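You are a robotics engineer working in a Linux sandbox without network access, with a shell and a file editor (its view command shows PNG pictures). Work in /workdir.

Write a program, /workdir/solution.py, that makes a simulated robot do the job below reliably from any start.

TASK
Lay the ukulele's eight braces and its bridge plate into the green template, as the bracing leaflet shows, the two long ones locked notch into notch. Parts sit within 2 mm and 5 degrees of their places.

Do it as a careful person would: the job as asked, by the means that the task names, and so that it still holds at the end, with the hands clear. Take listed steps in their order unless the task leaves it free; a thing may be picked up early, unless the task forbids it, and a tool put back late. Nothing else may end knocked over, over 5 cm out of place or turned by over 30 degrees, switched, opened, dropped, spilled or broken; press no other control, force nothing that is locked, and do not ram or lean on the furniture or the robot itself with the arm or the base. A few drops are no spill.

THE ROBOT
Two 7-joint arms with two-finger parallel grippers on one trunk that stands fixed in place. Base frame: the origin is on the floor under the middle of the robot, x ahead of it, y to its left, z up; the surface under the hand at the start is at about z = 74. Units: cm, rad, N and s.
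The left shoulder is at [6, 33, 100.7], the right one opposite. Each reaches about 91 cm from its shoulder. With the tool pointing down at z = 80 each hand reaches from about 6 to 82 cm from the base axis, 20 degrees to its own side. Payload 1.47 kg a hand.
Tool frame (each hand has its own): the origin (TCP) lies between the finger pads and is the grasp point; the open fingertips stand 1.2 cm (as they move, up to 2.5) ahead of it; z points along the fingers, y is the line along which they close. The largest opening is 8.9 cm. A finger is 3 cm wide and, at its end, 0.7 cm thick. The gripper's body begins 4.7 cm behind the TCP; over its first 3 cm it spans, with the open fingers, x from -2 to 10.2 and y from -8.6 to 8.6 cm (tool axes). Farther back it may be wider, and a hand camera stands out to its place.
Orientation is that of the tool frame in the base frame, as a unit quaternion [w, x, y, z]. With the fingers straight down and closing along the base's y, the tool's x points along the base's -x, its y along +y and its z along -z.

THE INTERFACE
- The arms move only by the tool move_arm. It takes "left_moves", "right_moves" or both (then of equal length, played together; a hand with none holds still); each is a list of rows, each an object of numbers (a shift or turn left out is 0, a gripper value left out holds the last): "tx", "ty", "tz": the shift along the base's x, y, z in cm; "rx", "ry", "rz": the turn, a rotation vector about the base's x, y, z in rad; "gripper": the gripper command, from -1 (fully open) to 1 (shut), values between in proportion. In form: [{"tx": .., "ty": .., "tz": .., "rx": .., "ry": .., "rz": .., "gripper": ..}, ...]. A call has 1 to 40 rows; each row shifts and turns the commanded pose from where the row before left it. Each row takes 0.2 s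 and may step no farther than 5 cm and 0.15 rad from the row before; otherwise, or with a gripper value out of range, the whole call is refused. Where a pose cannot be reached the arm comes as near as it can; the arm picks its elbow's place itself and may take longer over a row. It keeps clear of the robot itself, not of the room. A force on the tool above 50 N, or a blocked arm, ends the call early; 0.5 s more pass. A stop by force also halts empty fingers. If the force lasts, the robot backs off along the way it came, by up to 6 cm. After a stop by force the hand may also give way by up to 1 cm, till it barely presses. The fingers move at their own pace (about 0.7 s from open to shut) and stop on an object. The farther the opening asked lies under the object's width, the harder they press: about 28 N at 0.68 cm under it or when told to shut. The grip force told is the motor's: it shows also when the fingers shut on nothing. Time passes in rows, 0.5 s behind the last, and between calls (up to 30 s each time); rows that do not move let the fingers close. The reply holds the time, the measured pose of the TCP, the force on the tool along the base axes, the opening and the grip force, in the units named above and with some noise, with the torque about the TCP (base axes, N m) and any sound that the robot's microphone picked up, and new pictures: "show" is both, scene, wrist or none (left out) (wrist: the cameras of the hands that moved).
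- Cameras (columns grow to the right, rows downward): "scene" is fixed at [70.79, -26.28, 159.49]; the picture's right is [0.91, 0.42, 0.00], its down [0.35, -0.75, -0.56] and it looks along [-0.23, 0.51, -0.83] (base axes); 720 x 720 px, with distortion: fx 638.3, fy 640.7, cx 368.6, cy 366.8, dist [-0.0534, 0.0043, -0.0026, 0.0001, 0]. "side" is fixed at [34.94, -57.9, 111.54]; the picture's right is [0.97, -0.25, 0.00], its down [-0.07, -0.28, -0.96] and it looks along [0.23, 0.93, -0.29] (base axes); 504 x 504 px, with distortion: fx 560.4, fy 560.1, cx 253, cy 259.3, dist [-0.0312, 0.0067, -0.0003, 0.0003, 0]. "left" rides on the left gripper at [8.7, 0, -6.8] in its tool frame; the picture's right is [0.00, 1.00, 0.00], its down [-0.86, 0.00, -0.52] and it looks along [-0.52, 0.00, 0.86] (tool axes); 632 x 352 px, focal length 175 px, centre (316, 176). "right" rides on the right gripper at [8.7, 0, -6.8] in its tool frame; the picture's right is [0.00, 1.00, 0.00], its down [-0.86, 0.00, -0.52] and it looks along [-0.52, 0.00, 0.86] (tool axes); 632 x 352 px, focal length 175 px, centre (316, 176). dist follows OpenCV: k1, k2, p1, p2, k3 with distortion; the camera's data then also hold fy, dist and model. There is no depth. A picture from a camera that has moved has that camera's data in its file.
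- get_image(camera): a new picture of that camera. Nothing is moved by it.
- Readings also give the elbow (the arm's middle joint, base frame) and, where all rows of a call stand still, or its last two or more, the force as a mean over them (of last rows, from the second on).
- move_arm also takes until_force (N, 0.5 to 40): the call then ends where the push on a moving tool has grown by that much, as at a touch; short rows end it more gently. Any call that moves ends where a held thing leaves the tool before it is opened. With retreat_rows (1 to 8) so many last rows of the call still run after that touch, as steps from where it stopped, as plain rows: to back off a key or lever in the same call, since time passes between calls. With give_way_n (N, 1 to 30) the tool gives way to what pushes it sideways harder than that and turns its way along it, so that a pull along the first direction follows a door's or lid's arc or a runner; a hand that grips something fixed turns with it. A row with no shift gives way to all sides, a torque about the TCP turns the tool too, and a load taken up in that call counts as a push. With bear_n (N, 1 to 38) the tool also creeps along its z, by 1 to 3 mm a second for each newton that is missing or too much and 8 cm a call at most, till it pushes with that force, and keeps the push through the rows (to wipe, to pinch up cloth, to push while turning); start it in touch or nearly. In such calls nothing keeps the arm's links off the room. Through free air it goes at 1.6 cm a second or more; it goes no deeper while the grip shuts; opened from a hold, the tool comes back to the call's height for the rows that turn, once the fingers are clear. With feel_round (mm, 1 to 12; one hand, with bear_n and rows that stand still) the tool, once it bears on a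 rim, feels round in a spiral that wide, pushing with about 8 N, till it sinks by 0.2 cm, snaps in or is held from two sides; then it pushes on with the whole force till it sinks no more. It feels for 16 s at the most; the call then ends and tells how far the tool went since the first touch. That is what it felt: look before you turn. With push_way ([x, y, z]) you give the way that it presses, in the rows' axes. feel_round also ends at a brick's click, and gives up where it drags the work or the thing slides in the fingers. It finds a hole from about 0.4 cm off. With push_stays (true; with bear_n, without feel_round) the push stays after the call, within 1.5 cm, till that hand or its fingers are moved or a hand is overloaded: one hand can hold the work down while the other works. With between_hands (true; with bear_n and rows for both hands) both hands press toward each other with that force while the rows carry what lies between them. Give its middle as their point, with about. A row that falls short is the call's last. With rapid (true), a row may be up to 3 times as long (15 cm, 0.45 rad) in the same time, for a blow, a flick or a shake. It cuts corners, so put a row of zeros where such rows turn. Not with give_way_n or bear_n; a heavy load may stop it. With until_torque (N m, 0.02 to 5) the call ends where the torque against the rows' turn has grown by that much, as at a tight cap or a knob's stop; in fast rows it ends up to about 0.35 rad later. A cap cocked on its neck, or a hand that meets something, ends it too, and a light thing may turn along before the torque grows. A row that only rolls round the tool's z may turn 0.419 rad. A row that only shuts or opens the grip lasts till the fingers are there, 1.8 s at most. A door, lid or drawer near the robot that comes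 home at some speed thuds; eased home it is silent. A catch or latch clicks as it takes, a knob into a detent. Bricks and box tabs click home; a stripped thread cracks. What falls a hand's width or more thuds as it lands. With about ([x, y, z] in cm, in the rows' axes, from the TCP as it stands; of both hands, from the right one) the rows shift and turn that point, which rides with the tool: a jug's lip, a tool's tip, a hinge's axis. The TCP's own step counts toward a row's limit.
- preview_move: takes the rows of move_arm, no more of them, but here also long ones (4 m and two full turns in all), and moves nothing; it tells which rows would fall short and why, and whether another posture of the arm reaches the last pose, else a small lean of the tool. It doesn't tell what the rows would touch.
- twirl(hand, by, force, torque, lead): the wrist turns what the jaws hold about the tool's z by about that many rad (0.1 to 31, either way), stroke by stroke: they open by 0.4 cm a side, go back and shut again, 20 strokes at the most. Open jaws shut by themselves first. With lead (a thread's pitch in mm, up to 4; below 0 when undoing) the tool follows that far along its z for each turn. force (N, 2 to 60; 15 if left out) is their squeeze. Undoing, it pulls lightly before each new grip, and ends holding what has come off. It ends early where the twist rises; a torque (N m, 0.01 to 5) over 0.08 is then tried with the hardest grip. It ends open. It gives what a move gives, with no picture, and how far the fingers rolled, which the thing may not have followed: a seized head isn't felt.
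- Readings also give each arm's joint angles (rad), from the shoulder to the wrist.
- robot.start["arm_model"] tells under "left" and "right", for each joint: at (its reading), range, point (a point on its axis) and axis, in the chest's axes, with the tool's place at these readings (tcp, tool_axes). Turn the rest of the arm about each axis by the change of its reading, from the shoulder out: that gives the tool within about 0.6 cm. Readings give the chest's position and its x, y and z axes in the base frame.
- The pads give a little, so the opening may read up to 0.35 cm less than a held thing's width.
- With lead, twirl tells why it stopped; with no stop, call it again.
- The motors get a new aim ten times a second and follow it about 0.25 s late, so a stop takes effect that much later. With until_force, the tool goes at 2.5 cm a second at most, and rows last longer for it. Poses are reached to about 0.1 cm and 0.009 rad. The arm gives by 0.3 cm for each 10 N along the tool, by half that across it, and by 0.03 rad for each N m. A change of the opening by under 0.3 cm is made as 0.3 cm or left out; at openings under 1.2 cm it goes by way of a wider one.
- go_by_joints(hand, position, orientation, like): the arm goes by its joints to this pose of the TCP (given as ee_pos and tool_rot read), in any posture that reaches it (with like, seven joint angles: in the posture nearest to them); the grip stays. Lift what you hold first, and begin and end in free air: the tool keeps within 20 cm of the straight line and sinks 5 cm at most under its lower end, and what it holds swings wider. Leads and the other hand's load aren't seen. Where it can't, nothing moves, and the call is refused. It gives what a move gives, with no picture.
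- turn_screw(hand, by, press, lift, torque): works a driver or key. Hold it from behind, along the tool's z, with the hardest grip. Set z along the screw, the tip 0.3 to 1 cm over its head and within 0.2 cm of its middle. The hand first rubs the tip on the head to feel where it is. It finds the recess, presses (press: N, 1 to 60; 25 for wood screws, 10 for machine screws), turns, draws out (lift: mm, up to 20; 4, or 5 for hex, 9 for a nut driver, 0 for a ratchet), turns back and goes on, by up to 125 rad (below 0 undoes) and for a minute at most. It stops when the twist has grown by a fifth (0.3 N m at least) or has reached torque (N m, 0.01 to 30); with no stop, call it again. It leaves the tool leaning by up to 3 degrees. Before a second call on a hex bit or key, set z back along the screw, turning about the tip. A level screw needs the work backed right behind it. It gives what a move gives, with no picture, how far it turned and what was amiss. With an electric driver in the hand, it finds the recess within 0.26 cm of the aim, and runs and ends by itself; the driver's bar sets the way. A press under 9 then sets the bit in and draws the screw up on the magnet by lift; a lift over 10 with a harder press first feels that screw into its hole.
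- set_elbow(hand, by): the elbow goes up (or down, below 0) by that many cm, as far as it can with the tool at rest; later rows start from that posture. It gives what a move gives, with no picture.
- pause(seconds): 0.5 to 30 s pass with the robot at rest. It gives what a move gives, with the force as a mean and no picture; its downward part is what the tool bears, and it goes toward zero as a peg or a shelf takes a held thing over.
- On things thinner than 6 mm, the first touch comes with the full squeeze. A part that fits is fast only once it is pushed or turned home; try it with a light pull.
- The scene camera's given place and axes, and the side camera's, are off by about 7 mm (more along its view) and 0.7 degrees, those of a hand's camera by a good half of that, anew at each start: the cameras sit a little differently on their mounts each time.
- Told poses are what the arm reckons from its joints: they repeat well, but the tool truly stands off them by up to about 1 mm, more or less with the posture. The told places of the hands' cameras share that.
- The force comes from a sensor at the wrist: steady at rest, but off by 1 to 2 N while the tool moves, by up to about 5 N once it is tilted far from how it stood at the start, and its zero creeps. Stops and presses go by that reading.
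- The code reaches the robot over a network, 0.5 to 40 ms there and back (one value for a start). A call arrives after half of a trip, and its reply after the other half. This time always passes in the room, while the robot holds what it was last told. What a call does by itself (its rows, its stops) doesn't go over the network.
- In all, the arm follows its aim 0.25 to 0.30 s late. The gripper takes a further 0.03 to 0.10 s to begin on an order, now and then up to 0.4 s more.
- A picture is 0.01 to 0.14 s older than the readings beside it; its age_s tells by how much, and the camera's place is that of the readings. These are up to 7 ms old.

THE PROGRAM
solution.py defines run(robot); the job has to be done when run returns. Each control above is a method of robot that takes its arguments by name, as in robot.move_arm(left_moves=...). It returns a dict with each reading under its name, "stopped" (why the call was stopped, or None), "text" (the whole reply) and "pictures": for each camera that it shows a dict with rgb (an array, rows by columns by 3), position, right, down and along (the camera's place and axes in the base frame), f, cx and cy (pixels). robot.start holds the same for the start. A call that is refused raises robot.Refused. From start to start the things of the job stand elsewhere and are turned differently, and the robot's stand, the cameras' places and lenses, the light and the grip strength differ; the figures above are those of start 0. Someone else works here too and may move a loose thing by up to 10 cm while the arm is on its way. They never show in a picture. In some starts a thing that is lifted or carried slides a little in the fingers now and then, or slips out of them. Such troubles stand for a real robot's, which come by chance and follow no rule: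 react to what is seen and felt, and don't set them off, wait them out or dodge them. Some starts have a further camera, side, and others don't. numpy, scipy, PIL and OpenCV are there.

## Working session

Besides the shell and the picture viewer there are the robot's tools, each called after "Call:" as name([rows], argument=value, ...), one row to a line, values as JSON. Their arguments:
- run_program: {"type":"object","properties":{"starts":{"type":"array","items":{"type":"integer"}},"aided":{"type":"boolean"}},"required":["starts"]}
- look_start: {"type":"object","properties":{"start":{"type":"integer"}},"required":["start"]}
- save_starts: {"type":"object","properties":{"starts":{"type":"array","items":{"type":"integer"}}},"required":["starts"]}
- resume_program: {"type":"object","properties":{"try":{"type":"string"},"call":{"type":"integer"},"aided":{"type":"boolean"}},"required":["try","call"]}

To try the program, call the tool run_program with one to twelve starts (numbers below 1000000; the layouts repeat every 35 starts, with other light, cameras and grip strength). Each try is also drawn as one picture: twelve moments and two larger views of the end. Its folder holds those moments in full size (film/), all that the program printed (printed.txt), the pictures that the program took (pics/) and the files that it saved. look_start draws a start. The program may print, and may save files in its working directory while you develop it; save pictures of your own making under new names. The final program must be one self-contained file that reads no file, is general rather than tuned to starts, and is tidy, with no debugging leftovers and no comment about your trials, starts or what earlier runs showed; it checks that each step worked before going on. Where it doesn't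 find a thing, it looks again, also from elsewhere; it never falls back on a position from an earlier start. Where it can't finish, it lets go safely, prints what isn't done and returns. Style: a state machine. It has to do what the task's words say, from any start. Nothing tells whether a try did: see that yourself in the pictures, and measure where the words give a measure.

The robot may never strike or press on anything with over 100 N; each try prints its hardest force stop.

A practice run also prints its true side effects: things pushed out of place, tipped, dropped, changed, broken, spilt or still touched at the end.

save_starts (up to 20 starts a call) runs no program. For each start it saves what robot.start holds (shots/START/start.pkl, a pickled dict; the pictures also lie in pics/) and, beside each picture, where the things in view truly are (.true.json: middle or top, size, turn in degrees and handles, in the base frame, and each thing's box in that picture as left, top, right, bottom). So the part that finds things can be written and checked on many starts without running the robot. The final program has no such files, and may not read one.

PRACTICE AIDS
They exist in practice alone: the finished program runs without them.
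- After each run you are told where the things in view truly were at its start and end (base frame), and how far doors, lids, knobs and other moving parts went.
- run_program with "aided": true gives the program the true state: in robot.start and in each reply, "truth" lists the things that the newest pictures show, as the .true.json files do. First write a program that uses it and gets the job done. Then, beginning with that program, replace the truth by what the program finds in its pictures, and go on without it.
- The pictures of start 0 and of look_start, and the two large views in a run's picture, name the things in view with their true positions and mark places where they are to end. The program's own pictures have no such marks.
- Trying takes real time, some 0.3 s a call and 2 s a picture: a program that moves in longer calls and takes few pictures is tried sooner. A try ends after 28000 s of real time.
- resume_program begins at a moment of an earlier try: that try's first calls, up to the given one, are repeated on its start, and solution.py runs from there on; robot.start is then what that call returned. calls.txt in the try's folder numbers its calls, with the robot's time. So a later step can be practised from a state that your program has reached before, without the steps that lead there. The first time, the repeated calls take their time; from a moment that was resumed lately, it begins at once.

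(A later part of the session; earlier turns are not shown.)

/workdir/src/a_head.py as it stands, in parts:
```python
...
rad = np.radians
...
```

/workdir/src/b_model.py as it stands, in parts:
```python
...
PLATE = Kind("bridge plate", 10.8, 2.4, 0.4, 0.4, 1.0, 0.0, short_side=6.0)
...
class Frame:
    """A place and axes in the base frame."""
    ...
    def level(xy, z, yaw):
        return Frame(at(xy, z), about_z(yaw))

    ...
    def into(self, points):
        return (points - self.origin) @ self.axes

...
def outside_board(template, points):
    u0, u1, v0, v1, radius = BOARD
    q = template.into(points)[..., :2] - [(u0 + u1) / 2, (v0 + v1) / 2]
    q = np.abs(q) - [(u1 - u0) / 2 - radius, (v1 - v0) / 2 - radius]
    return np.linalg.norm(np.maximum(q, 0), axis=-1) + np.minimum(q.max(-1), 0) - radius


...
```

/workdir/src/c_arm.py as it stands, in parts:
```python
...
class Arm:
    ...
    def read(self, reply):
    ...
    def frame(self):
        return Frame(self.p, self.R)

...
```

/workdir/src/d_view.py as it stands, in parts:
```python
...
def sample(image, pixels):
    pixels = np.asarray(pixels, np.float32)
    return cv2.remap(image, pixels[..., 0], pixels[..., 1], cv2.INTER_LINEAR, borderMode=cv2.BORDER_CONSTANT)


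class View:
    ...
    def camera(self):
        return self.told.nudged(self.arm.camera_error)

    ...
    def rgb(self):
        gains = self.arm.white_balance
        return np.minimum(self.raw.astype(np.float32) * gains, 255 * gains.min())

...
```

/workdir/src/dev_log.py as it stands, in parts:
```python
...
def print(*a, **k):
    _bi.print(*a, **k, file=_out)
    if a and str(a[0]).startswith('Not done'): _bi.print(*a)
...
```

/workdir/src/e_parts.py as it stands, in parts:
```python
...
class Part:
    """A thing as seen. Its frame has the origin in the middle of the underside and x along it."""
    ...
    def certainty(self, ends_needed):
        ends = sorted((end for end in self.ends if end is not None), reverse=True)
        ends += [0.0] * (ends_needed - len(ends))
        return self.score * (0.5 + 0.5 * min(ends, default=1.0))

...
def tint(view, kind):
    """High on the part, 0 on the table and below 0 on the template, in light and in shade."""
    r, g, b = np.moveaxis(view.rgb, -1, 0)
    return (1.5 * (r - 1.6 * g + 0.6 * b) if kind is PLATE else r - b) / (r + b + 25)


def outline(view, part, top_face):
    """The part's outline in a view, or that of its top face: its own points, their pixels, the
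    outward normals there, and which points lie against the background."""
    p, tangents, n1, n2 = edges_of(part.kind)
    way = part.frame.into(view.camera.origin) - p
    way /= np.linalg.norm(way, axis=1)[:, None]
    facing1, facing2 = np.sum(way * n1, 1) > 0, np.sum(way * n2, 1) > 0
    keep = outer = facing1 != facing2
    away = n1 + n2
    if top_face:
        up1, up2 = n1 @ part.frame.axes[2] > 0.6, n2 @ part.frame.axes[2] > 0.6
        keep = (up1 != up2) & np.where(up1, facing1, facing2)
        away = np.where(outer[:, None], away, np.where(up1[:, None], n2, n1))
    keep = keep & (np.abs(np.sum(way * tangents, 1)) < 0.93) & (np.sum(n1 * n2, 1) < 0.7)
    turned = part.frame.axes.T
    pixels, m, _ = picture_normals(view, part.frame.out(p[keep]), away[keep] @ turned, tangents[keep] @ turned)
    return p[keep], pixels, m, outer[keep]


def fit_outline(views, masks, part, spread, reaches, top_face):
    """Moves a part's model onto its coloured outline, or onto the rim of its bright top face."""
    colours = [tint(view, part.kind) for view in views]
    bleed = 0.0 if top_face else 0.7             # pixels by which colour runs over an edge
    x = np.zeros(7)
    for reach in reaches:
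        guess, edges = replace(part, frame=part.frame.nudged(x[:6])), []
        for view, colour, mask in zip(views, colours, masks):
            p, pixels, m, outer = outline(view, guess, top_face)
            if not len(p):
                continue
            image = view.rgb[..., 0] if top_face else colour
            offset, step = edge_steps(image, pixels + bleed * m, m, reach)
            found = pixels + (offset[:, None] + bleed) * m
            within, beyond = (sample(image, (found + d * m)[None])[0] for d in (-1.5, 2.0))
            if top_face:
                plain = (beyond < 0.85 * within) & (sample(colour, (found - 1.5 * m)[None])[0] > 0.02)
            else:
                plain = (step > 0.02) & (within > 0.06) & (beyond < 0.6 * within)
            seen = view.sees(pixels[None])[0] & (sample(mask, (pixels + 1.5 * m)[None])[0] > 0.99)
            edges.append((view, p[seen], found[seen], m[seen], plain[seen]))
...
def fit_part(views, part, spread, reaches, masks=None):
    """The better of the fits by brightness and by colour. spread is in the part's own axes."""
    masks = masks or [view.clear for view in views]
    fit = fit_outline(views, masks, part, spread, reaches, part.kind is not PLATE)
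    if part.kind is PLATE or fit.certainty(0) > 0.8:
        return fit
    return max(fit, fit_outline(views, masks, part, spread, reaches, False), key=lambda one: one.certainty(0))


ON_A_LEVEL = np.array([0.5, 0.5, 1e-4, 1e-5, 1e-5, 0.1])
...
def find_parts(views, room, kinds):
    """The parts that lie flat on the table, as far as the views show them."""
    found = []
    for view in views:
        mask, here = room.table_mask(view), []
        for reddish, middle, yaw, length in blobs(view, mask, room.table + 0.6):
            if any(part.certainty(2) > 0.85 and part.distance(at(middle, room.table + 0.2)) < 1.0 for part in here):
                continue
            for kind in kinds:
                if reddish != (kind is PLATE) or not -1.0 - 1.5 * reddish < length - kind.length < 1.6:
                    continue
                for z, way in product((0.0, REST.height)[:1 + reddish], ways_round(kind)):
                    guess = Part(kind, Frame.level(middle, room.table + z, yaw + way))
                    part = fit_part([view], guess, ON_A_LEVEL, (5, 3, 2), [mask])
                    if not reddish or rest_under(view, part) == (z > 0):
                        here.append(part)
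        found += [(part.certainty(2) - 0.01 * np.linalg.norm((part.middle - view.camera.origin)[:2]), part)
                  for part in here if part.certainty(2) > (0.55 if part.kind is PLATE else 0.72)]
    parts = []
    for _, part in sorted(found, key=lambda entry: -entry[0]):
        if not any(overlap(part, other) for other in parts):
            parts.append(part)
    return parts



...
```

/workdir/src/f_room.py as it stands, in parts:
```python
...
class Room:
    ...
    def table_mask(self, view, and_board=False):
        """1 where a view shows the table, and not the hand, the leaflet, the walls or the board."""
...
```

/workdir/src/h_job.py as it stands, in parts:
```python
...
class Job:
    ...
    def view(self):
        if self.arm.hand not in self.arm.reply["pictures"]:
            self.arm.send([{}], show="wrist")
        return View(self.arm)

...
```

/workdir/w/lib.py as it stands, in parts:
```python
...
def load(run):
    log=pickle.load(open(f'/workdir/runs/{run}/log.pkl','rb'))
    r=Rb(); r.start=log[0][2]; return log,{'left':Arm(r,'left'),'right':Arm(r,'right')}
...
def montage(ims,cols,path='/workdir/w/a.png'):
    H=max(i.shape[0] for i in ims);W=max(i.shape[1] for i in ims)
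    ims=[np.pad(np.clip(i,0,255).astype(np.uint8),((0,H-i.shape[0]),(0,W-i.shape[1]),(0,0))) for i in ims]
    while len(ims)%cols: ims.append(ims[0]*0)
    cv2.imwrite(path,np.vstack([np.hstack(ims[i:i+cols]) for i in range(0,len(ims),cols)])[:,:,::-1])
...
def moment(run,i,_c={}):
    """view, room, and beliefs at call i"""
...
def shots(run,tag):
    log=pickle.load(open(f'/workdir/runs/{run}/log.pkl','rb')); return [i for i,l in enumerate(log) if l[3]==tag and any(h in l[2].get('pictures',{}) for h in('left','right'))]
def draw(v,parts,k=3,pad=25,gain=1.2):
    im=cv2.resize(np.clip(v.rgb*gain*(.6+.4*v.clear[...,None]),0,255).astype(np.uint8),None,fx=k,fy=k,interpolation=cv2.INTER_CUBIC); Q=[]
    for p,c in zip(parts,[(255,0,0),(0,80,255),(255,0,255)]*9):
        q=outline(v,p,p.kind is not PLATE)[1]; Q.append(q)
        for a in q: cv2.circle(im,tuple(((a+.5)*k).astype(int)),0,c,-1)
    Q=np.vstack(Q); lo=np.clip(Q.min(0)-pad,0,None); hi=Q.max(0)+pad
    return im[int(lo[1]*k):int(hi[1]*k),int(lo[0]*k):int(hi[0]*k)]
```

```bash
cd /workdir && cat w/lib.py w/calls.py w/c2.py w/pics.py w/p2.py w/slips.py; cat runs/017_start8/dev.txt; cat runs/017_start30/dev.txt; cat runs/017_start3/dev.txt; ls runs/017_start3 start0 shots | head -80
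```

```text
import sys,time,pickle,glob,os
sys.path.insert(0,'/workdir/w')
exec(''.join(open(f).read() for f in sorted(glob.glob('/workdir/src/[a-k]_*.py')) if not f.endswith('dev_log.py')))
np.set_printoptions(linewidth=200,precision=3,suppress=True)
class Rb: pass
def load(run):
    log=pickle.load(open(f'/workdir/runs/{run}/log.pkl','rb'))
    r=Rb(); r.start=log[0][2]; return log,{'left':Arm(r,'left'),'right':Arm(r,'right')}
def views(log,arms,tags=None):
    out=[]
    for i,(n,k,o,tag) in enumerate(log):
        for h in o.get('pictures',{}):
            if h in arms and (tags is None or tag in tags):
                arms[h].read(o); v=View(arms[h]); v.tag=tag; v.index=i; v.truth=o.get('truth'); out.append(v)
    return out
def montage(ims,cols,path='/workdir/w/a.png'):
    H=max(i.shape[0] for i in ims);W=max(i.shape[1] for i in ims)
    ims=[np.pad(np.clip(i,0,255).astype(np.uint8),((0,H-i.shape[0]),(0,W-i.shape[1]),(0,0))) for i in ims]
    while len(ims)%cols: ims.append(ims[0]*0)
    cv2.imwrite(path,np.vstack([np.hstack(ims[i:i+cols]) for i in range(0,len(ims),cols)])[:,:,::-1])
KN={k.name:k for k in (LOWER,UPPER,NECK,TRANSVERSE,PLATE,LONG_TONE,SHORT_TONE,FINGER,REST)}
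KN.update({k+' lying':postures(v)[-1] for k,v in list(KN.items())})
def moment(run,i,_c={}):
    """view, room, and beliefs at call i"""
    if run not in _c: _c.clear(); _c[run]=(load(run),pickle.load(open(f'/workdir/runs/{run}/snap.pkl','rb')))
    (log,A),S=_c[run]; s=S[i]; m=Rb(); pt=lambda p: p and Part(KN[p[0]],Frame(*p[1]))
    for h,a in A.items(): a.camera_error,a.white_balance=S[max(S)]['cam'][h]; a.read(log[i][2])
    hs=[h for h in log[i][2].get('pictures',{}) if h in A]; m.view=View(A[hs[0]]) if hs else None
    e=S[max(S)]; m.room=Room(Frame(*e['template']),e['room'][0],Frame(*e['room'][1])); m.part,m.held=pt(s['part']),pt(s['held'])
    m.seat=s['seat'] and Frame(*s['seat']); m.slot=None if s['slot'] is None else SLOTS[s['slot']]; m.loose=[pt(p) for p in s['loose']]; m.laid={SLOTS[k]:pt(p) for k,p in s['laid'].items()}; m.rest=pt(s.get('rest')); m.reply=log[i][2]; m.log=log
    return m
def shots(run,tag):
    log=pickle.load(open(f'/workdir/runs/{run}/log.pkl','rb')); return [i for i,l in enumerate(log) if l[3]==tag and any(h in l[2].get('pictures',{}) for h in('left','right'))]
def draw(v,parts,k=3,pad=25,gain=1.2):
    im=cv2.resize(np.clip(v.rgb*gain*(.6+.4*v.clear[...,None]),0,255).astype(np.uint8),None,fx=k,fy=k,interpolation=cv2.INTER_CUBIC); Q=[]
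    for p,c in zip(parts,[(255,0,0),(0,80,255),(255,0,255)]*9):
        q=outline(v,p,p.kind is not PLATE)[1]; Q.append(q)
        for a in q: cv2.circle(im,tuple(((a+.5)*k).astype(int)),0,c,-1)
    Q=np.vstack(Q); lo=np.clip(Q.min(0)-pad,0,None); hi=Q.max(0)+pad
    return im[int(lo[1]*k):int(hi[1]*k),int(lo[0]*k):int(hi[0]*k)]
import pickle,sys,numpy as np
log=pickle.load(open(f'/workdir/runs/{sys.argv[1]}/log.pkl','rb'))
for i in range(int(sys.argv[2]),min(len(log),int(sys.argv[3])+1)):
    n,k,o,t=log[i]; h='right' if ('right_moves' in k or k.get('hand')=='right') else 'left'
    rows=k.get(h+'_moves',[]); d=[round(sum(r.get(a,0) for r in rows),2) for a in('tx','ty','tz')]
    print(i,t,n[:2],h[0],o['time'],d,o[h+'_ee_pos'],'o',o[h+'_opening'],'f',o[h+'_ft_force'],*( [np.round(o[h+'_joint angles'],2).tolist()] if len(sys.argv)>4 else []),(o.get('stopped') or '')[24:70])
import pickle,sys,numpy as np
log=pickle.load(open(f'/workdir/runs/{sys.argv[1]}/log.pkl','rb'))
for i in range(int(sys.argv[2]),min(len(log),int(sys.argv[3])+1)):
    n,k,o,t=log[i]; h='right' if ('right_moves' in k or k.get('hand')=='right') else 'left'
    print(i,t,n[:2],h[0],o['time'],len(k.get(h+'_moves',[])),o[h+'_ee_pos'],'o',o[h+'_opening'],'g',o[h+'_grasp_force'],'f',o[h+'_ft_force'],(o.get('stopped') or '')[:120])
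# usage: pics.py run tag[,tag] [first] [count] [cols]
exec(open('/workdir/w/lib.py').read())
log,A=load(sys.argv[1]); tags=sys.argv[2].split(','); a=int(sys.argv[3]) if len(sys.argv)>3 else 0; n=int(sys.argv[4]) if len(sys.argv)>4 else 6
V=views(log,A,tags)[a:a+n]; ims=[]
for v in V:
    im=np.clip(v.raw*1.2,0,255).astype(np.uint8); cv2.putText(im,f'{v.index} {v.tag}',(5,345),0,.5,(255,0,0)); ims.append(im)
    print(v.index,v.tool.origin,np.degrees(yaw_and_tilt(v.tool.axes)[0]).round(),np.degrees(yaw_and_tilt(v.tool.axes)[1]).round(),log[v.index][2][v.arm.hand+'_elbow'])
montage(ims,int(sys.argv[5]) if len(sys.argv)>5 else 2)
exec(open('/workdir/w/lay.py').read())
from multiprocessing import Pool
def one(s):
    room,P=layout(s); laid=[]; o=f'{s}'
    for slot in SLOTS:
        c=[p for p in P if p.kind is slot.kind]
        if not c: o+=' ?'; continue
        part=c[0]; P=[p for p in P if p is not part]; T=[t for t in P+laid if t.kind is not REST or part.kind is not PLATE]
        for it in range(4):
            t0=time.time()
            if direct_grasp(room,part,slot,T,laid): o+=' .'; break
            g=any_grasp(room,part,T,.5,.3,30) or any_drag(room,part,T) or any_grasp(room,part,T,.28,.12,99)
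            if g is None: o+=' NONE'; break
            o+=f" {part.kind.name[:3]}:{g.hand[0]}"+(f"{np.degrees(g.tilt[0]):.0f},{np.degrees(g.tilt[1]):.0f},{np.degrees(wrap(g.yaw-part.frame.yaw,np.pi)):.0f}")+(f'({time.time()-t0:.0f}s)' if time.time()-t0>3 else '')
            if g.drag is None: break
            o+=f'DRAG{g.drag[0]:.1f},{g.drag[1]:.1f}'; part=Part(part.kind,Frame(part.frame.origin+g.drag,part.frame.axes))
        laid.append(Part(slot.kind,seat_of(room,slot)))
    return o
for o in Pool(2).map(one,range(35)):
    if 'DRAG' in o or 'NONE' in o: print(o)
import pickle,glob,sys,numpy as np
for d in sorted(glob.glob('/workdir/runs/*')):
    if d.split('/')[-1][:3]<sys.argv[1]: continue
    try: log=pickle.load(open(d+'/log.pkl','rb'))
    except Exception as e: continue
    n=sum(1 for a,b in zip(log,log[1:]) if b[3]=='take' and a[3]!='take')
    ev=[(i,l[3],l[2]['time']) for i,l in enumerate(log) if 'left the tool' in (l[2].get('stopped') or '')]
    weak=[(i,l[3],h,l[2][h+'_opening'],l[2][h+'_grasp_force']) for i,l in enumerate(log) for h in('left','right') if l[3] in('align','set_aside') and h+'_moves' in l[1] and l[2][h+'_grasp_force']<15 and 'gripper' not in l[1][h+'_moves'][0]and l[3]=='align']
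    print(d.split('/')[-1],len(log),'takes',n,ev,weak[:4])
notch -0.75 0.0 0.86
SEEN lower cr -0.1 0.1 -0.1 yaw-1 tilt 0; down [-0.07 -0.03 -0.03] HELD lower cr -0.1 0.0 -0.1 yaw0 tilt 0
A -0.60 0.23 0.57 F-0,-0,1 | B -0.61 -0.05 0.37 F0,1,1 | R -0.53 -0.03 0.18 F-0,-0,4 | D 0.04 0.00 0.18 F-1,-0,2 | R 0.05 0.06 -0.04 F-2,-0,7 | PRESS -0.02
notch 0.0 -0.93 0.96
SEEN upper cr -0.1 0.1 -0.1 yaw-1 tilt 0; down [0.03 0.   0.  ] HELD upper cr -0.1 -0.0 0.0 yaw-1 tilt 0
A -0.60 -0.19 1.94 F0,-0,1 | B -0.55 0.05 1.78 F-0,-1,0 | R -0.63 -0.11 1.71 F0,-1,-0 | D 0.20 -0.10 1.71 F-1,-0,-0 | R 0.13 -0.14 0.73 F-1,-0,0 | R 0.09 -0.09 -0.03 F-0,-1,3 | R 0.10 -0.09 -0.03 F1,-3,7 | PRESS -0.01
SEEN neck bra 0.0 0.0 -0.0 yaw-0 tilt 0; 
> 80 drag neck brace down [-0.    0.01  0.  ] DRAG [1.3 1.5 0. ] [ 1.3  1.4 -0. ] [-1.6 -1.9  5.3]
SEEN neck bra 0.0 -0.1 -0.0 yaw-0 tilt 0; down [ 0.   -0.01 -0.01] HELD neck bra -0.0 0.1 -0.0 yaw-0 tilt 0
A -0.55 -0.19 0.54 F-0,0,1 | B -0.56 0.17 0.27 F-0,-1,2 | R -0.48 0.18 0.17 F-2,-1,4 | D 0.15 0.18 0.16 F-1,-0,1 | R 0.17 0.18 0.07 F-5,-1,8 | PRESS -0.02
SEEN transver -0.1 0.1 -0.0 yaw-0 tilt 0; down [0.03 0.1  0.01] HELD transver -0.1 0.1 0.1 yaw-0 tilt 0
A -0.55 -0.14 0.55 F-0,0,1 | B -0.54 0.19 0.34 F-1,-1,1 | R -0.53 0.18 0.17 F-0,-1,3 | D 0.18 0.17 0.16 F-1,-0,1 | R 0.18 0.16 -0.03 F-3,-1,7 | PRESS -0.04
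SEEN bridge p -0.1 0.2 -0.0 yaw-0 tilt 0; down [ 0.06 -0.09  0.01] 
> 132 set_aside bridge pla aside [ 0.05 -0.09 -0.  ] 
> 139 lost bridge pla TRUE [54.4, -9.6, 74.2] -22.0 0 FOUND   [54.3 -9.7 74.2] 69 0 0.58 
SEEN bridge p 0.2 0.1 -0.0 yaw-1 tilt 0; down [-0.05 -0.01  0.04] HELD bridge p 0.1 0.1 0.0 yaw-0 tilt 0
A 0.07 -0.57 0.39 F-0,0,1 | PRESS 0.03
SEEN long ton 0.1 0.1 -0.1 yaw0 tilt 0; down [-0.03 -0.06  0.1 ] HELD long ton -0.0 -0.0 -0.0 yaw-0 tilt 1
A -0.48 -0.21 0.30 F0,0,1 | 
> 173 withdraw long tone  
> 174 set_aside long tone  aside [ 0.12  0.   -0.06] PRESS -0.04
SEEN long ton -0.0 0.1 -0.1 yaw-1 tilt 0; down [ 0.01 -0.    0.  ] HELD long ton 0.0 0.0 0.1 yaw-1 tilt 1
A -0.63 -0.18 0.52 F-0,0,1 | B -0.53 0.06 0.22 F-0,-1,1 | R -0.49 0.08 0.14 F-1,-0,5 | D -0.10 0.06 0.14 F-1,0,1 | R -0.07 0.07 -0.07 F-4,-0,7 | PRESS -0.04
SEEN short to 0.0 0.2 -0.0 yaw-0 tilt 0; down [-0.04 -0.11  0.07] HELD short to 0.0 0.0 0.1 yaw-0 tilt 2
A -0.59 -0.13 0.48 F-0,0,1 | B -0.57 0.10 0.32 F-0,-1,2 | R -0.57 0.07 0.12 F-0,-1,3 | D -0.18 0.06 0.15 F-0,-1,1 | R -0.18 0.07 -0.08 F-4,-0,6 | PRESS -0.06
SEEN finger b 0.0 -0.2 -0.0 yaw-1 tilt 0; 
> 232 drag finger bra down [ 0.07 -0.04 -0.01] DRAG [-9.9 -1.5  0. ] [-10.   -1.5  -1. ] [3.  1.  5.4]

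> 240 lost finger bra notch -0.92 0.02 0.84
SEEN lower cr -0.2 0.1 -0.0 yaw-0 tilt 0; down [ 0.02  0.02 -0.05] HELD lower cr -0.2 -0.0 0.0 yaw0 tilt 1
A -0.57 0.19 0.54 F0,-0,0 | B -0.62 -0.05 0.34 F1,1,1 | R -0.56 -0.02 0.18 F0,-1,4 | D 0.21 -0.02 0.23 F-1,-0,1 | R 0.22 0.05 0.03 F-3,-2,7 | PRESS -0.03
notch 0.0 -0.99 0.95
SEEN upper cr 0.2 0.1 -0.0 yaw0 tilt 0; down [ 0.06  0.07 -0.12] SLID [ 0.03  0.06 -0.28] -0.07
HELD upper cr 0.1 -0.0 0.2 yaw1 tilt 2
A -0.62 -0.19 1.39 F0,1,0 | B -0.61 0.18 1.19 F0,-2,1 | R -0.56 0.02 1.11 F1,-0,1 | D -0.14 0.01 1.17 F-1,0,0 | R -0.21 0.02 0.23 F0,0,0 | R -0.30 0.04 0.12 F2,-1,5 | R -0.32 0.04 0.08 F3,-2,7 | PRESS -0.05
SEEN neck bra -0.0 -0.0 0.0 yaw0 tilt 0; down [ 0.01 -0.1   0.09] HELD neck bra -0.0 -0.0 0.1 yaw0 tilt 1
A -0.64 -0.08 0.31 F-0,-1,1 | B -0.63 0.12 0.27 F0,-2,1 | R -0.57 0.12 0.14 F-0,-1,3 | D 0.00 0.13 -0.16 F-1,-1,1 | R 0.05 0.11 -0.08 F-2,-2,7 | PRESS -0.02
SEEN transver -0.0 -0.1 0.0 yaw-0 tilt 0; down [ 0.07  0.03 -0.01] HELD transver 0.0 0.0 -0.0 yaw0 tilt 0
A -0.57 -0.12 0.51 F0,-0,1 | B -0.61 0.15 0.32 F0,-1,1 | R -0.54 0.14 0.15 F-1,-1,4 | D 0.04 0.14 0.11 F-0,-1,1 | R 0.04 0.13 -0.06 F-3,-1,7 | PRESS -0.03

> 121 lost bridge pla TRUE [73.5, 1.4, 75.0] -29.0 0 FOUND   [73.7  1.3 75. ] 61 0 0.62 
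SEEN bridge p 0.1 0.2 0.0 yaw-0 tilt 0; down [ 0.05  0.03 -0.24] 
> 129 set_aside bridge pla aside [ 0.04 -0.06  0.33] SEEN bridge p 0.1 0.0 0.0 yaw-1 tilt 0; down [0.1  0.01 0.06] HELD bridge p 0.1 -0.0 -0.1 yaw1 tilt 1
A -0.00 -0.60 0.51 F0,-0,1 | PRESS 0.01
SEEN long ton 0.1 -0.0 -0.0 yaw-0 tilt 0; 
> 153 drag long tone  down [-0.01 -0.04 -0.07] DRAG [ 0. -6.  0.] [ 0.1 -5.9 -0.7] [0.1 2.9 5.4]

> 159 lost long tone  notch 0.0 0.85 0.95
notch -0.79 0.06 0.94
SEEN lower cr -0.1 0.1 -0.0 yaw1 tilt 0; down [-0.05 -0.01 -0.06] HELD lower cr -0.1 0.1 -0.0 yaw-0 tilt 0
A -0.61 0.06 0.31 F0,-0,-0 | B -0.62 -0.06 0.26 F1,1,0 | R -0.55 -0.03 0.19 F-0,-1,5 | D 0.10 -0.03 -0.01 F0,0,-0 | R 0.14 0.03 -0.06 F-2,-2,8 | PRESS -0.02
SEEN upper cr 0.0 -0.1 -0.0 yaw0 tilt 0; down [ 0.05 -0.14 -0.07] HELD upper cr -0.0 -0.0 0.1 yaw0 tilt 1
A -0.57 -0.15 1.99 F-0,0,0 | B -0.51 0.30 1.82 F-0,-1,-0 | R -0.54 0.13 1.73 F-0,-1,0 | D 0.22 0.10 1.75 F-1,-1,-1 | R 0.12 0.10 0.74 F-1,-2,0 | R 0.14 0.05 0.11 F-1,-3,1 | R 0.12 0.05 -0.07 F1,-6,7 | PRESS -0.02
SEEN neck bra 0.0 0.0 0.0 yaw0 tilt 0; 
> 80 drag neck brace down [ 0.09 -0.21 -0.12] DRAG [-1.9 -3.5  0. ] [-1.9 -3.4 -0. ] [1.1 1.9 5.6]
SEEN neck bra 0.0 -0.0 0.0 yaw1 tilt 0; down [-0.05 -0.02 -0.03] HELD neck bra -0.1 0.0 0.0 yaw0 tilt 1
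A -0.57 -0.24 0.53 F-0,-0,1 | B -0.56 0.10 0.41 F0,-1,1 | R -0.46 0.07 0.16 F-1,-2,3 | D -0.03 0.05 0.18 F-1,-1,0 | R -0.03 0.04 0.08 F-4,-2,7 | PRESS -0.00
SEEN transver -0.0 0.0 0.0 yaw1 tilt 0; down [ 0.01  0.07 -0.04] HELD transver 0.1 0.0 -0.0 yaw-0 tilt 0
A -0.58 -0.27 0.58 F-0,0,0 | B -0.57 0.07 0.42 F0,-1,1 | R -0.53 0.04 0.20 F-1,-1,4 | D -0.10 0.03 0.18 F-0,-1,0 | R -0.09 0.04 -0.03 F-3,-1,8 | PRESS -0.02
SEEN bridge p 0.1 -0.1 0.0 yaw0 tilt 0; down [ 0.04 -0.12 -0.02] 
> 132 set_aside bridge pla aside [ 0.06 -0.11  0.02] SEEN bridge p -0.0 0.1 0.0 yaw0 tilt 0; down [ 0.05 -0.    0.04] HELD bridge p 0.0 -0.0 0.0 yaw0 tilt 0
A -0.02 -0.60 0.36 F0,0,0 | PRESS 0.02
SEEN long ton -0.1 0.0 -0.0 yaw0 tilt 0; down [ 0.07 -0.08  0.01] HELD long ton 0.0 0.0 0.0 yaw-0 tilt 1
A -0.61 -0.16 0.54 F-0,0,1 | B -0.59 -0.02 0.23 F0,-1,1 | R -0.56 -0.01 0.20 F-1,-0,4 | D 0.12 -0.01 0.13 F-0,0,1 | R 0.12 -0.02 -0.03 F-3,0,7 | PRESS -0.00
SEEN short to -0.0 0.1 0.0 yaw1 tilt 0; down [0.   0.06 0.01] HELD short to 0.1 -0.0 -0.0 yaw0 tilt 1
A -0.61 -0.18 0.54 F0,-0,1 | B -0.56 0.03 0.35 F1,-1,1 | R -0.51 0.04 0.20 F0,-1,4 | D 0.13 0.02 0.14 F-0,-0,1 | R 0.13 0.02 -0.04 F-1,-1,7 | PRESS -0.01
SEEN finger b -0.0 -0.1 0.0 yaw1 tilt 0; down [0.02 0.03 0.03] HELD finger b 0.1 0.0 0.0 yaw-0 tilt 0
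A -0.57 -0.08 0.25 F-0,0,0 | B -0.59 0.01 0.27 F-0,0,1 | R -0.62 -0.01 0.19 F0,-0,4 | D 0.03 -0.05 0.12 F-2,1,1 | R -0.01 0.02 -0.05 F0,-1,7 | PRESS -0.02
SEEN finger b -0.0 0.0 0.0 yaw1 tilt 0; down [0.02 0.04 0.01] HELD finger b 0.0 0.0 0.1 yaw0 tilt 0
A -0.58 -0.31 0.47 F0,0,0 | B -0.56 -0.03 0.25 F1,-1,0 | R -0.48 -0.04 0.17 F-0,-0,4 | D 0.02 -0.13 0.12 F0,-0,0 | R 0.07 -0.07 -0.06 F-1,-2,6 | PRESS -0.02
INSPECT finge 1.0 [ 0.08 -0.05  0.06] 0.3
INSPECT finge 1.0 [0.08 0.06 0.02] 0.1
INSPECT short 1.0 [ 0.14 -0.07 -0.1 ] 0.1
INSPECT long  0.98 [ 0.12 -0.06 -0.12] -0.2
INSPECT bridg 0.73 [ 0.08 -0.05 -0.  ] 0.1
INSPECT trans 0.99 [ 0.07  0.04 -0.03] -0.2
INSPECT neck  0.97 [ 0.05  0.04 -0.03] -0.1
INSPECT upper 1.0 [ 0.1   0.01 -0.21] -0.2
INSPECT lower 1.0 [ 0.07 -0.02  0.16] 0.0
runs/017_start3:
calls.txt
dev.txt
film
film.png
log.pkl
pics
printed.txt
snap.pkl
solution.py
states.pkl

shots:
0
1
10
11
12
13
14
15
16
17
18
19
2
20
21
22
23
24
25
26
27
28
29
3
30
31
32
33
34
4
5
6
7
8
9

start0:
pics
```

View /workdir/start0/pics/000_scene.png

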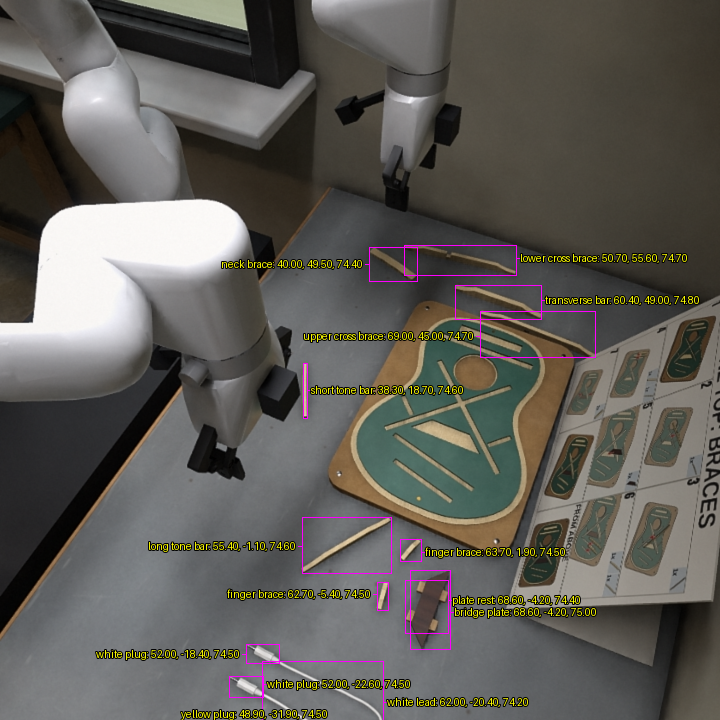

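```bash
cd /workdir && cat runs/018_start3/dev.txt; python3 w/p2.py; cat w/lay.py; python3 w/calls.py 017_start8 165 176; python3 w/calls.py 017_start8 228 242
```

```text
fing 0 0 0 0 5 moved 2.2 dyaw 0.0 tilt 0 z 0.01 -0.01 mu 0.38
fing 0 0 0 0 3 moved 1.6 dyaw 0.0 tilt 0 z 0.01 0.01 mu 0.51
fing 0 0 0 0 10 moved 2.7 dyaw 0.0 tilt 0 z 0.02 -0.01 mu 0.45
fing 0 0 0 20 5 moved 2.0 dyaw 0.0 tilt 0 z 0.01 -0.01 mu 0.51
fing 90 0 0 0 5 moved 2.2 dyaw 0.0 tilt 0 z 0.05 -0.01 mu 0.47
fing 90 0 0 25 5 moved 2.1 dyaw -2.0 tilt 0 z 0.02 0.01 mu 0.50
fing 0 10 0 0 5 moved 2.4 dyaw 0.0 tilt 0 z 0.10 0.02 mu 0.48
fing 0 20 0 0 5 moved 2.3 dyaw 0.0 tilt 0 z 0.12 0.04 mu 0.43
fing 90 0 10 0 5 moved 2.1 dyaw 2.0 tilt 0 z 0.10 -0.01 mu 0.35
fing 0 0 0 45 5 moved 2.6 dyaw 0.0 tilt 0 z 0.05 -0.00 mu 0.47
fing 0 0 0 90 5 moved -0.6 dyaw -3.0 tilt 90 z 0.01 -0.30 mu 5.39
long 0 0 0 0 5 moved 2.4 dyaw 0.0 tilt 0 z 0.02 0.01 mu 0.45
long 0 0 0 0 3 moved 2.0 dyaw 0.0 tilt 0 z 0.02 -0.00 mu 0.50
long 0 0 0 0 10 moved 2.6 dyaw 0.0 tilt 0 z 0.03 -0.00 mu 0.43
long 0 0 0 20 5 moved 2.5 dyaw 0.0 tilt 0 z 0.01 0.01 mu 0.42
long 90 0 0 0 5 moved 2.1 dyaw 0.0 tilt 0 z 0.03 0.03 mu 0.44
long 90 0 0 25 5 moved 2.2 dyaw 0.0 tilt 0 z -0.00 0.03 mu 0.47
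long 0 10 0 0 5 moved 2.7 dyaw 0.0 tilt 0 z 0.08 -0.00 mu 0.36
long 0 20 0 0 5 moved 2.3 dyaw 0.0 tilt 0 z 0.14 -0.04 mu 0.45
long 90 0 10 0 5 moved 1.9 dyaw 1.0 tilt 0 z 0.09 0.03 mu 0.44
long 0 0 0 45 5 moved 1.8 dyaw 0.0 tilt 0 z 0.02 -0.01 mu 0.48
long 0 0 0 90 5 moved 0.7 dyaw 0.0 tilt 90 z 0.01 -1.13 mu -1.41
2 . . . . . . . fin:l0,-10,60DRAG-5.6,-2.2 . fin:r0,0,0
3 . . nec:l30,0,0(5s)DRAG-1.3,-3.8 . . bri:r0,0,0 . . . .
6 . . . . bri:r0,0,0 . sho:r-40,0,30DRAG-5.3,-10.8 sho:r-15,0,0 . .
8 . . nec:l0,0,0(5s)DRAG1.3,1.5 . . bri:r0,0,0 . . . fin:r0,-10,-30DRAG3.4,-2.1 .
11 . . nec:l30,0,0(4s)DRAG-1.6,-3.7 . . . . . . .
13 low:l-25,0,0 . nec:l0,0,0(5s)DRAG-0.5,0.9 . . bri:r0,0,0 . . . fin:r0,0,0
19 . . nec:l-20,0,0(4s)DRAG-1.5,-3.7 . . bri:r0,0,0 . . . .
21 low:l-10,0,0 . nec:l0,0,0(5s)DRAG-1.4,1.4 . . bri:l0,-16,0 . . . .
27 . . . . . . . . fin:l-30,0,0DRAG-1.8,5.7 fin:l15,0,0
30 . . . . bri:r0,-16,0 lon:l-10,0,0DRAG0.0,-6.0 lon:l-15,-8,0 . . .
32 . . nec:l0,-10,-90(7s)DRAG-3.0,-0.1 . . bri:r0,-16,0 . . . .
exec(open('/workdir/w/p1.py').read().split("if __name__")[0])
if not os.path.exists('/workdir/w/layouts.pkl'):
    D={}
    for s in range(35):
        room,P=layout(s); D[s]=((room.template.origin,room.wall,room.leaflet.origin,room.leaflet.yaw),[(p.kind.name,p.frame.origin,p.frame.yaw) for p in P])
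    pickle.dump(D,open('/workdir/w/layouts.pkl','wb'))
_D=pickle.load(open('/workdir/w/layouts.pkl','rb'))
def layout(s):
    (t,w,l,ly),P=_D[s%35]
    return Room(Frame(t,np.eye(3)),w,Frame(l,about_z(ly))),[Part(KN[n],Frame(o,about_z(y))) for n,o,y in P]
def sketch(room,P,k=7,extra=()):
    im=np.full((85*k,62*k,3),120,np.uint8); px=lambda q: np.round(np.stack([(q[...,0]-28)*k,(room.wall+2-q[...,1])*k],-1)*16).astype(np.int32)
    g=Plan(28,90,room.wall-83,room.wall+2,0,1/k).points[::-1]; m=outside_board(room.template,g)<0; im[:m.shape[0],:m.shape[1]][m[:85*k,:62*k]]=(60,110,80)
    cv2.line(im,tuple(px(np.array([28,room.wall]))),tuple(px(np.array([90,room.wall]))),(0,0,0),1,shift=4)
    cv2.line(im,*[tuple(px(room.leaflet.out(np.array([0,y,0.])))) for y in(-21,21)],(255,255,255),2,shift=4)
    for p in sorted(P,key=lambda p:p.kind is not REST): cv2.fillConvexPoly(im,px(p.frame.out(flat(p.kind.corners()))),(120,40,30) if p.kind is PLATE else (180,150,90) if p.kind is REST else (255,230,170),cv2.LINE_AA,4)
    for q,c in extra:
        for a in px(q): cv2.circle(im,tuple(a),10,c,-1,shift=4)
    return im
165 take mo l 311.6 [0, 0, 0] [69.93, 1.51, 77.3] o 0.59 f [-0.2, 0.1, 0.3] 
166 take mo l 312.6 [0.0, 0.0, 2.0] [69.92, 1.48, 79.35] o 0.59 f [-0.3, 0.1, 0.1] 
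167 align mo l 313.4 [0.0, 0.0, 2.27] [69.9, 1.55, 81.63] o 0.59 f [-0.3, 1.0, 0.7] 
168 align go l 314.4 [0, 0, 0] [70.01, 1.56, 81.6] o 0.59 f [0.1, 0.0, 0.7] 
169 align mo l 317.6 [-12.01, 13.94, -0.0] [57.93, 15.55, 81.57] o 0.59 f [-0.3, -0.1, 0.2] 
170 insert mo l 319.3 [-0.37, 0.57, -0.9] [57.52, 16.09, 80.66] o 0.59 f [-0.2, 0.2, 0.4] 
171 insert mo l 320.8 [0.06, 0.02, -0.3] [57.67, 16.12, 80.39] o 0.59 f [-0.2, 0.2, 0.4] 
172 insert mo l 323.4 [0.0, 0.0, -1.42] [57.67, 16.08, 79.51] o 0.59 f [0.2, 0.2, 1.1] hand): the force on the tool changed by as muc
173 insert mo l 326.1 [0.19, 0.78, -0.0] [57.73, 16.49, 79.46] o 0.59 f [-0.9, -4.9, 3.1] 
174 withdraw mo l 328.4 [0.0, 0.0, 2.5] [57.87, 16.9, 82.01] o 0.59 f [-0.1, 0.1, 0.3] 
175 set_aside mo l 330.6 [-13.37, -13.51, -2.77] [44.5, 3.4, 79.23] o 0.59 f [-0.1, 0.0, 0.2] 
176 set_aside mo l 331.8 [0.0, 0.0, -1.1] [44.51, 3.43, 78.07] o 0.59 f [-0.2, 0.0, 0.3] 
228 press mo l 418.8 [0.15, -0.08, -1.49] [61.55, 11.25, 81.72] o 0.0 f [-0.1, 0.1, 0.3] 
229 press mo l 420.0 [0.0, 0.0, -1.5] [61.6, 11.22, 80.16] o 0.0 f [-0.2, 0.0, 0.4] 
230 press mo l 422.2 [0.0, 0.0, -1.3] [61.65, 11.2, 79.46] o 0.0 f [-0.2, 0.0, 0.8] and): the force on the tool changed by as much
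231 press mo l 423.2 [0.0, 0.0, 4.5] [61.54, 11.24, 83.99] o 0.0 f [-0.5, 0.1, -0.4] 
232 approach mo l 428.9 [-1.17, -15.41, -1.86] [60.49, -4.23, 82.2] o 0.0 f [-0.2, 0.1, 0.4] 
233 drag mo l 430.4 [-2.83, 7.92, -2.07] [57.68, 3.73, 80.13] o 0.0 f [-0.2, 0.0, 0.2] 
234 drag mo l 431.7 [0.09, -0.26, -1.58] [57.77, 3.41, 78.55] o 0.0 f [-0.1, 0.0, 0.5] 
235 drag mo l 434.3 [0.05, -0.13, -1.39] [57.8, 3.3, 77.65] o 0.0 f [0.0, 0.0, 0.8] hand): the force on the tool changed by as muc
236 drag mo l 439.8 [-9.88, -1.52, 0.0] [47.8, 1.81, 76.64] o 0.0 f [3.0, 1.0, 5.4] 
237 drag mo l 441.1 [-0.21, 0.56, 4.45] [47.58, 2.43, 80.86] o 0.0 f [-0.2, 0.0, 0.4] 
238 approach mo l 441.9 [0.0, 0.0, 0.98] [47.55, 2.43, 81.83] o 0.0 f [-0.2, 0.0, 0.3] 
239 approach go l 442.8 [0, 0, 0] [47.64, 2.45, 81.92] o 0.0 f [-0.2, 0.0, 0.4] 
240 approach mo l 447.3 [-7.52, 1.76, -0.46] [40.02, 4.27, 81.43] o 1.8 f [-0.2, 0.2, 0.3] 
241 lost mo l 448.5 [0, 0, 0] [40.02, 4.27, 81.43] o 0.0 f [-0.3, 0.1, 0.2] 
242 lost mo l 450.0 [-1.13, 0.9, 7.25] [38.99, 5.13, 88.69] o 0.0 f [-0.3, 0.1, 0.1] 
```

```bash
cd /workdir && cat > w/pl.py <<'EOF'
exec(open('/workdir/w/lib.py').read())
ims=[]
for run in sys.argv[1:]:
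    for i in shots(run,'approach'):
        m=moment(run,i)
        if m.slot.kind is not PLATE: continue
        v=m.view; fit=fit_part([v],m.part,ON_A_LEVEL,(8,5,3,2),[m.room.table_mask(v)])
        print(run,i,round(fit.score,2),fit.ends,round(fit.certainty(1),2),(fit.frame.origin-m.part.frame.origin).round(2))
        ims.append(draw(v,[fit],k=2,pad=15,gain=1.6))
montage(ims,3)
EOF
python3 w/pl.py 017_start8 017_start30 017_start3
```

```text
017_start8 127 0.87 (0.8823529411764706, 0.8823529411764706) 0.82 [ 0.08 -0.   -0.  ]
017_start8 139 0.62 (0.7647058823529411, 0.7058823529411765) 0.53 [ 0.03 -0.22 -0.  ]
017_start8 143 0.73 (0.8823529411764706, 0.5294117647058824) 0.56 [ 0.06 -0.08 -0.  ]
017_start30 121 0.58 (0.8823529411764706, 0.5789473684210527) 0.46 [ 0.11  0.03 -0.  ]
017_start30 124 0.68 (0.8823529411764706, 0.7647058823529411) 0.6 [-0.1  -0.12 -0.  ]
017_start30 136 0.84 (0.9411764705882353, 0.7647058823529411) 0.74 [ 0.16  0.03 -0.  ]
017_start3 127 0.81 (0.8823529411764706, 0.8823529411764706) 0.76 [ 0.01  0.11 -0.  ]
017_start3 141 0.95 (0.8823529411764706, 0.8823529411764706) 0.9 [ 0.16 -0.06 -0.  ]
```

View /workdir/w/a.png

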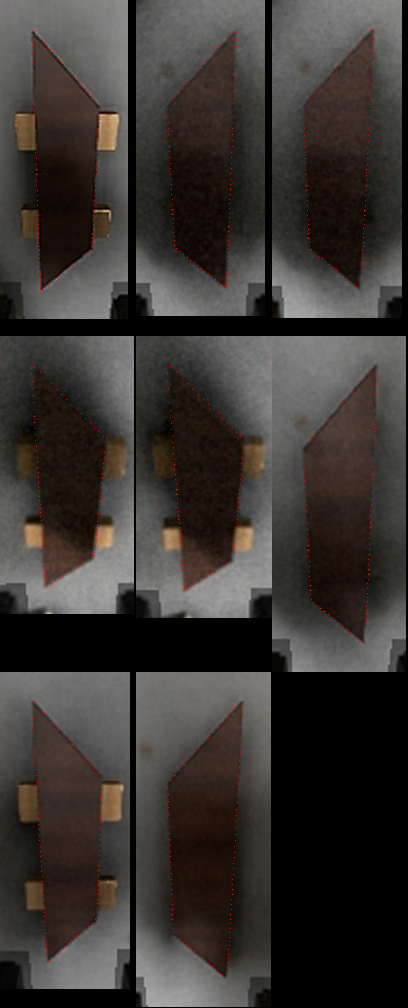

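```bash
cd /workdir && cp -r src src_bak2 && python3 - <<'EOF'
import re
p='src/e_parts.py'; s=open(p).read()
s=s.replace('''def fit_outline(views, masks, part, spread, reaches, top_face):
    """Moves a part's model onto its coloured outline, or onto the rim of its bright top face."""
    colours = [tint(view, part.kind) for view in views]
    bleed = 0.0 if top_face else 0.7             # pixels by which colour runs over an edge
''','''def fit_outline(views, masks, part, spread, reaches, by_colour):
    """Moves a part's model onto its coloured outline, or onto the rim of its bright top face or dark body."""
    colours, dark = [tint(view, part.kind) for view in views], part.kind is PLATE
    bleed = 0.7 if by_colour else 0.0            # pixels by which colour runs over an edge
''')
s=s.replace('''            p, pixels, m, outer = outline(view, guess, top_face)
''','''            p, pixels, m = outline(view, guess, not (by_colour or dark))
''')
s=s.replace('''            image = view.rgb[..., 0] if top_face else colour
''','''            image = colour if by_colour else -view.rgb[..., 1] if dark else view.rgb[..., 0]
''')
s=s.replace('''            if top_face:
                plain = (beyond < 0.85 * within) & (sample(colour, (found - 1.5 * m)[None])[0] > 0.02)
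            else:
                plain = (step > 0.02) & (within > 0.06) & (beyond < 0.6 * within)
''','''            if by_colour:
                plain = (step > 0.02) & (within > 0.06) & (beyond < 0.6 * within)
            else:
                plain = within - beyond > 0.15 * np.maximum(np.abs(within), np.abs(beyond))
                plain &= sample(colour, (found - 1.5 * m)[None])[0] > 0.02
''')
s=s.replace('''    fit = fit_outline(views, masks, part, spread, reaches, part.kind is not PLATE)
    if part.kind is PLATE or fit.certainty(0) > 0.8:
        return fit
    return max(fit, fit_outline(views, masks, part, spread, reaches, False), key=lambda one: one.certainty(0))
''','''    fit = fit_outline(views, masks, part, spread, reaches, False)
    if fit.certainty(0) > 0.8:
        return fit
    return max(fit, fit_outline(views, masks, part, spread, reaches, True), key=lambda one: one.certainty(0))
''')
s=s.replace('''    """The part's outline in a view, or that of its top face: its own points, their pixels, the
    outward normals there, and which points lie against the background."""''','''    """The part's outline in a view, or that of its top face: its own points, their pixels and outward normals."""''')
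s=s.replace("return p[keep], pixels, m, outer[keep]","return p[keep], pixels, m")
open(p,'w').write(s)
EOF
cat > w/pl2.py <<'EOF'
exec(open('/workdir/w/lib.py').read())
for run in sys.argv[1:]:
    log=pickle.load(open(f'/workdir/runs/{run}/log.pkl','rb'))
    for i in range(len(log)):
        if not any(h in log[i][2].get('pictures',{}) for h in('left','right')) or i==0 or log[i][3] in('align','inspect'): continue
        m=moment(run,i); T=[t for t in m.reply.get('truth',[]) if t['name']=='bridge plate']
        if not T or outside_board(m.room.template,np.array(T[0]['centre']))<0: continue
        v=m.view; mask=m.room.table_mask(v); c=np.array(T[0]['centre'])
        if np.linalg.norm((v.camera.origin-c)[:2])>1.2*(v.camera.origin[2]-74): continue
        o=[]
        for way in range(4):
            g=Part(PLATE,Frame.level(c,c[2]-.2,rad(T[0]['yaw']+90*way)))
            a,b=[fit_outline([v],[mask],g,ON_A_LEVEL,(5,3,2),k) for k in (False,True)]; o.append((a.certainty(2),b.certainty(2),a,b,g))
        o.sort(key=lambda e:-max(e[:2]))
        if max(o[0][:2])<.3: continue
        a,b,g=o[0][2:]
        print(run[4:],i,log[i][3][:9],v.arm.hand[0],'dark %.2f col %.2f'%o[0][:2],'other %.2f'%max(o[1][:2]),g.frame.into(a.frame.origin)[:2].round(2),g.frame.into(b.frame.origin)[:2].round(2))
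EOF
python3 w/pl2.py 017_start8 017_start30 017_start3
```

```text
start8 15 measure_t l dark 0.87 col 0.82 other 0.24 [ 0.03 -0.22] [ 0.   -0.22]
start8 24 measure_r r dark 0.50 col 0.00 other 0.00 [ 0.08 -0.05] [0. 0.]
start8 25 measure_r r dark 0.80 col 0.79 other 0.22 [ 0.04 -0.09] [-0.08 -0.09]
start8 29 measure_r r dark 0.91 col 0.85 other 0.24 [ 0.05 -0.08] [ 0.06 -0.08]
start8 127 approach r dark 0.88 col 0.81 other 0.26 [ 0.08 -0.16] [ 0.09 -0.15]
start8 139 approach l dark 0.74 col 0.56 other 0.19 [-0.11 -0.02] [-0.11 -0.04]
start8 141 lost l dark 0.91 col 0.72 other 0.27 [-0.18  0.01] [-0.17 -0.02]
start8 142 lost l dark 0.82 col 0.60 other 0.26 [-0.14  0.01] [-0.16  0.01]
start8 143 approach l dark 0.64 col 0.56 other 0.26 [-0.13 -0.05] [-0.2  -0.07]
start30 17 measure_t l dark 0.93 col 0.41 other 0.19 [ 0. -0.] [-0.31 -0.07]
start30 24 measure_r r dark 0.80 col 0.61 other 0.26 [ 0.09 -0.33] [ 0.04 -0.33]
start30 25 measure_r r dark 0.92 col 0.54 other 0.23 [ 0.17 -0.19] [ 0.02 -0.16]
start30 26 measure_r r dark 0.67 col 0.46 other 0.23 [ 0.06 -0.18] [ 0.02 -0.18]
start30 29 measure_r r dark 0.64 col 0.57 other 0.21 [ 0.21 -0.09] [ 0.21 -0.06]
start30 121 approach r dark 0.62 col 0.51 other 0.28 [-0.14 -0.17] [-0.19 -0.16]
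start30 123 lost r dark 0.90 col 0.58 other 0.24 [ 0.1  -0.21] [ 0.01 -0.22]
start30 124 approach r dark 0.69 col 0.63 other 0.24 [-0.15 -0.18] [-0.18 -0.18]
start30 136 approach l dark 0.82 col 0.73 other 0.22 [-0.06 -0.03] [-0.11 -0.04]
start3 15 measure_t l dark 0.81 col 0.76 other 0.24 [0.01 0.18] [-0.01  0.18]
start3 25 measure_r r dark 0.85 col 0.88 other 0.26 [-0.17  0.1 ] [-0.21  0.1 ]
start3 29 measure_r r dark 0.94 col 0.79 other 0.24 [-0.06  0.07] [-0.1   0.06]
start3 127 approach r dark 0.85 col 0.77 other 0.21 [-0.13  0.09] [-0.12  0.08]
start3 141 approach l dark 0.81 col 0.90 other 0.26 [ 0.03 -0.1 ] [ 0.02 -0.1 ]
```

```bash
cd /workdir && python3 - <<'EOF'
p='src/e_parts.py'; s=open(p).read()
s=s.replace('''                plain &= sample(colour, (found - 1.5 * m)[None])[0] > 0.02
''','''                inward = np.array([3.0, 4.5, 6.0] if dark else [1.5])[:, None, None]
                plain &= sample(colour, found - inward * m).mean(0) > 0.02
''')
s=s.replace("(0.55 if part.kind is PLATE else 0.72)","(0.5 if part.kind is PLATE else 0.72)")
open(p,'w').write(s)
EOF
python3 w/pl2.py 017_start8 017_start30 017_start3 | cut -c1-60
```

```text
start8 15 measure_t l dark 0.86 col 0.82 other 0.25 [ 0.03 -
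start8 24 measure_r r dark 0.50 col 0.00 other 0.00 [ 0.08 -
start8 25 measure_r r dark 0.77 col 0.79 other 0.22 [ 0.04 -
start8 29 measure_r r dark 0.90 col 0.85 other 0.24 [ 0.05 -
start8 127 approach r dark 0.84 col 0.81 other 0.26 [ 0.08 -
start8 139 approach l dark 0.71 col 0.56 other 0.24 [-0.11 -
start8 141 lost l dark 0.75 col 0.72 other 0.28 [-0.18  0.  
start8 142 lost l dark 0.73 col 0.60 other 0.26 [-0.15  0.01
start8 143 approach l dark 0.79 col 0.56 other 0.27 [-0.13 -
start30 17 measure_t l dark 0.95 col 0.41 other 0.20 [ 0. -0
start30 24 measure_r r dark 0.73 col 0.61 other 0.29 [ 0.09 
start30 25 measure_r r dark 0.89 col 0.54 other 0.26 [ 0.17 
start30 26 measure_r r dark 0.68 col 0.46 other 0.24 [ 0.08 
start30 29 measure_r r dark 0.60 col 0.57 other 0.22 [ 0.16 
start30 121 approach r dark 0.71 col 0.51 other 0.28 [-0.18 
start30 123 lost r dark 0.88 col 0.58 other 0.26 [ 0.09 -0.2
start30 124 approach r dark 0.76 col 0.63 other 0.26 [-0.16 
start30 136 approach l dark 0.74 col 0.73 other 0.24 [-0.06 
start3 15 measure_t l dark 0.70 col 0.76 other 0.24 [0.01 0.
start3 25 measure_r r dark 0.73 col 0.88 other 0.26 [-0.17  
start3 29 measure_r r dark 0.75 col 0.79 other 0.24 [-0.05  
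start3 127 approach r dark 0.76 col 0.77 other 0.20 [-0.13  
start3 141 approach l dark 0.74 col 0.90 other 0.26 [ 0.02 -
```

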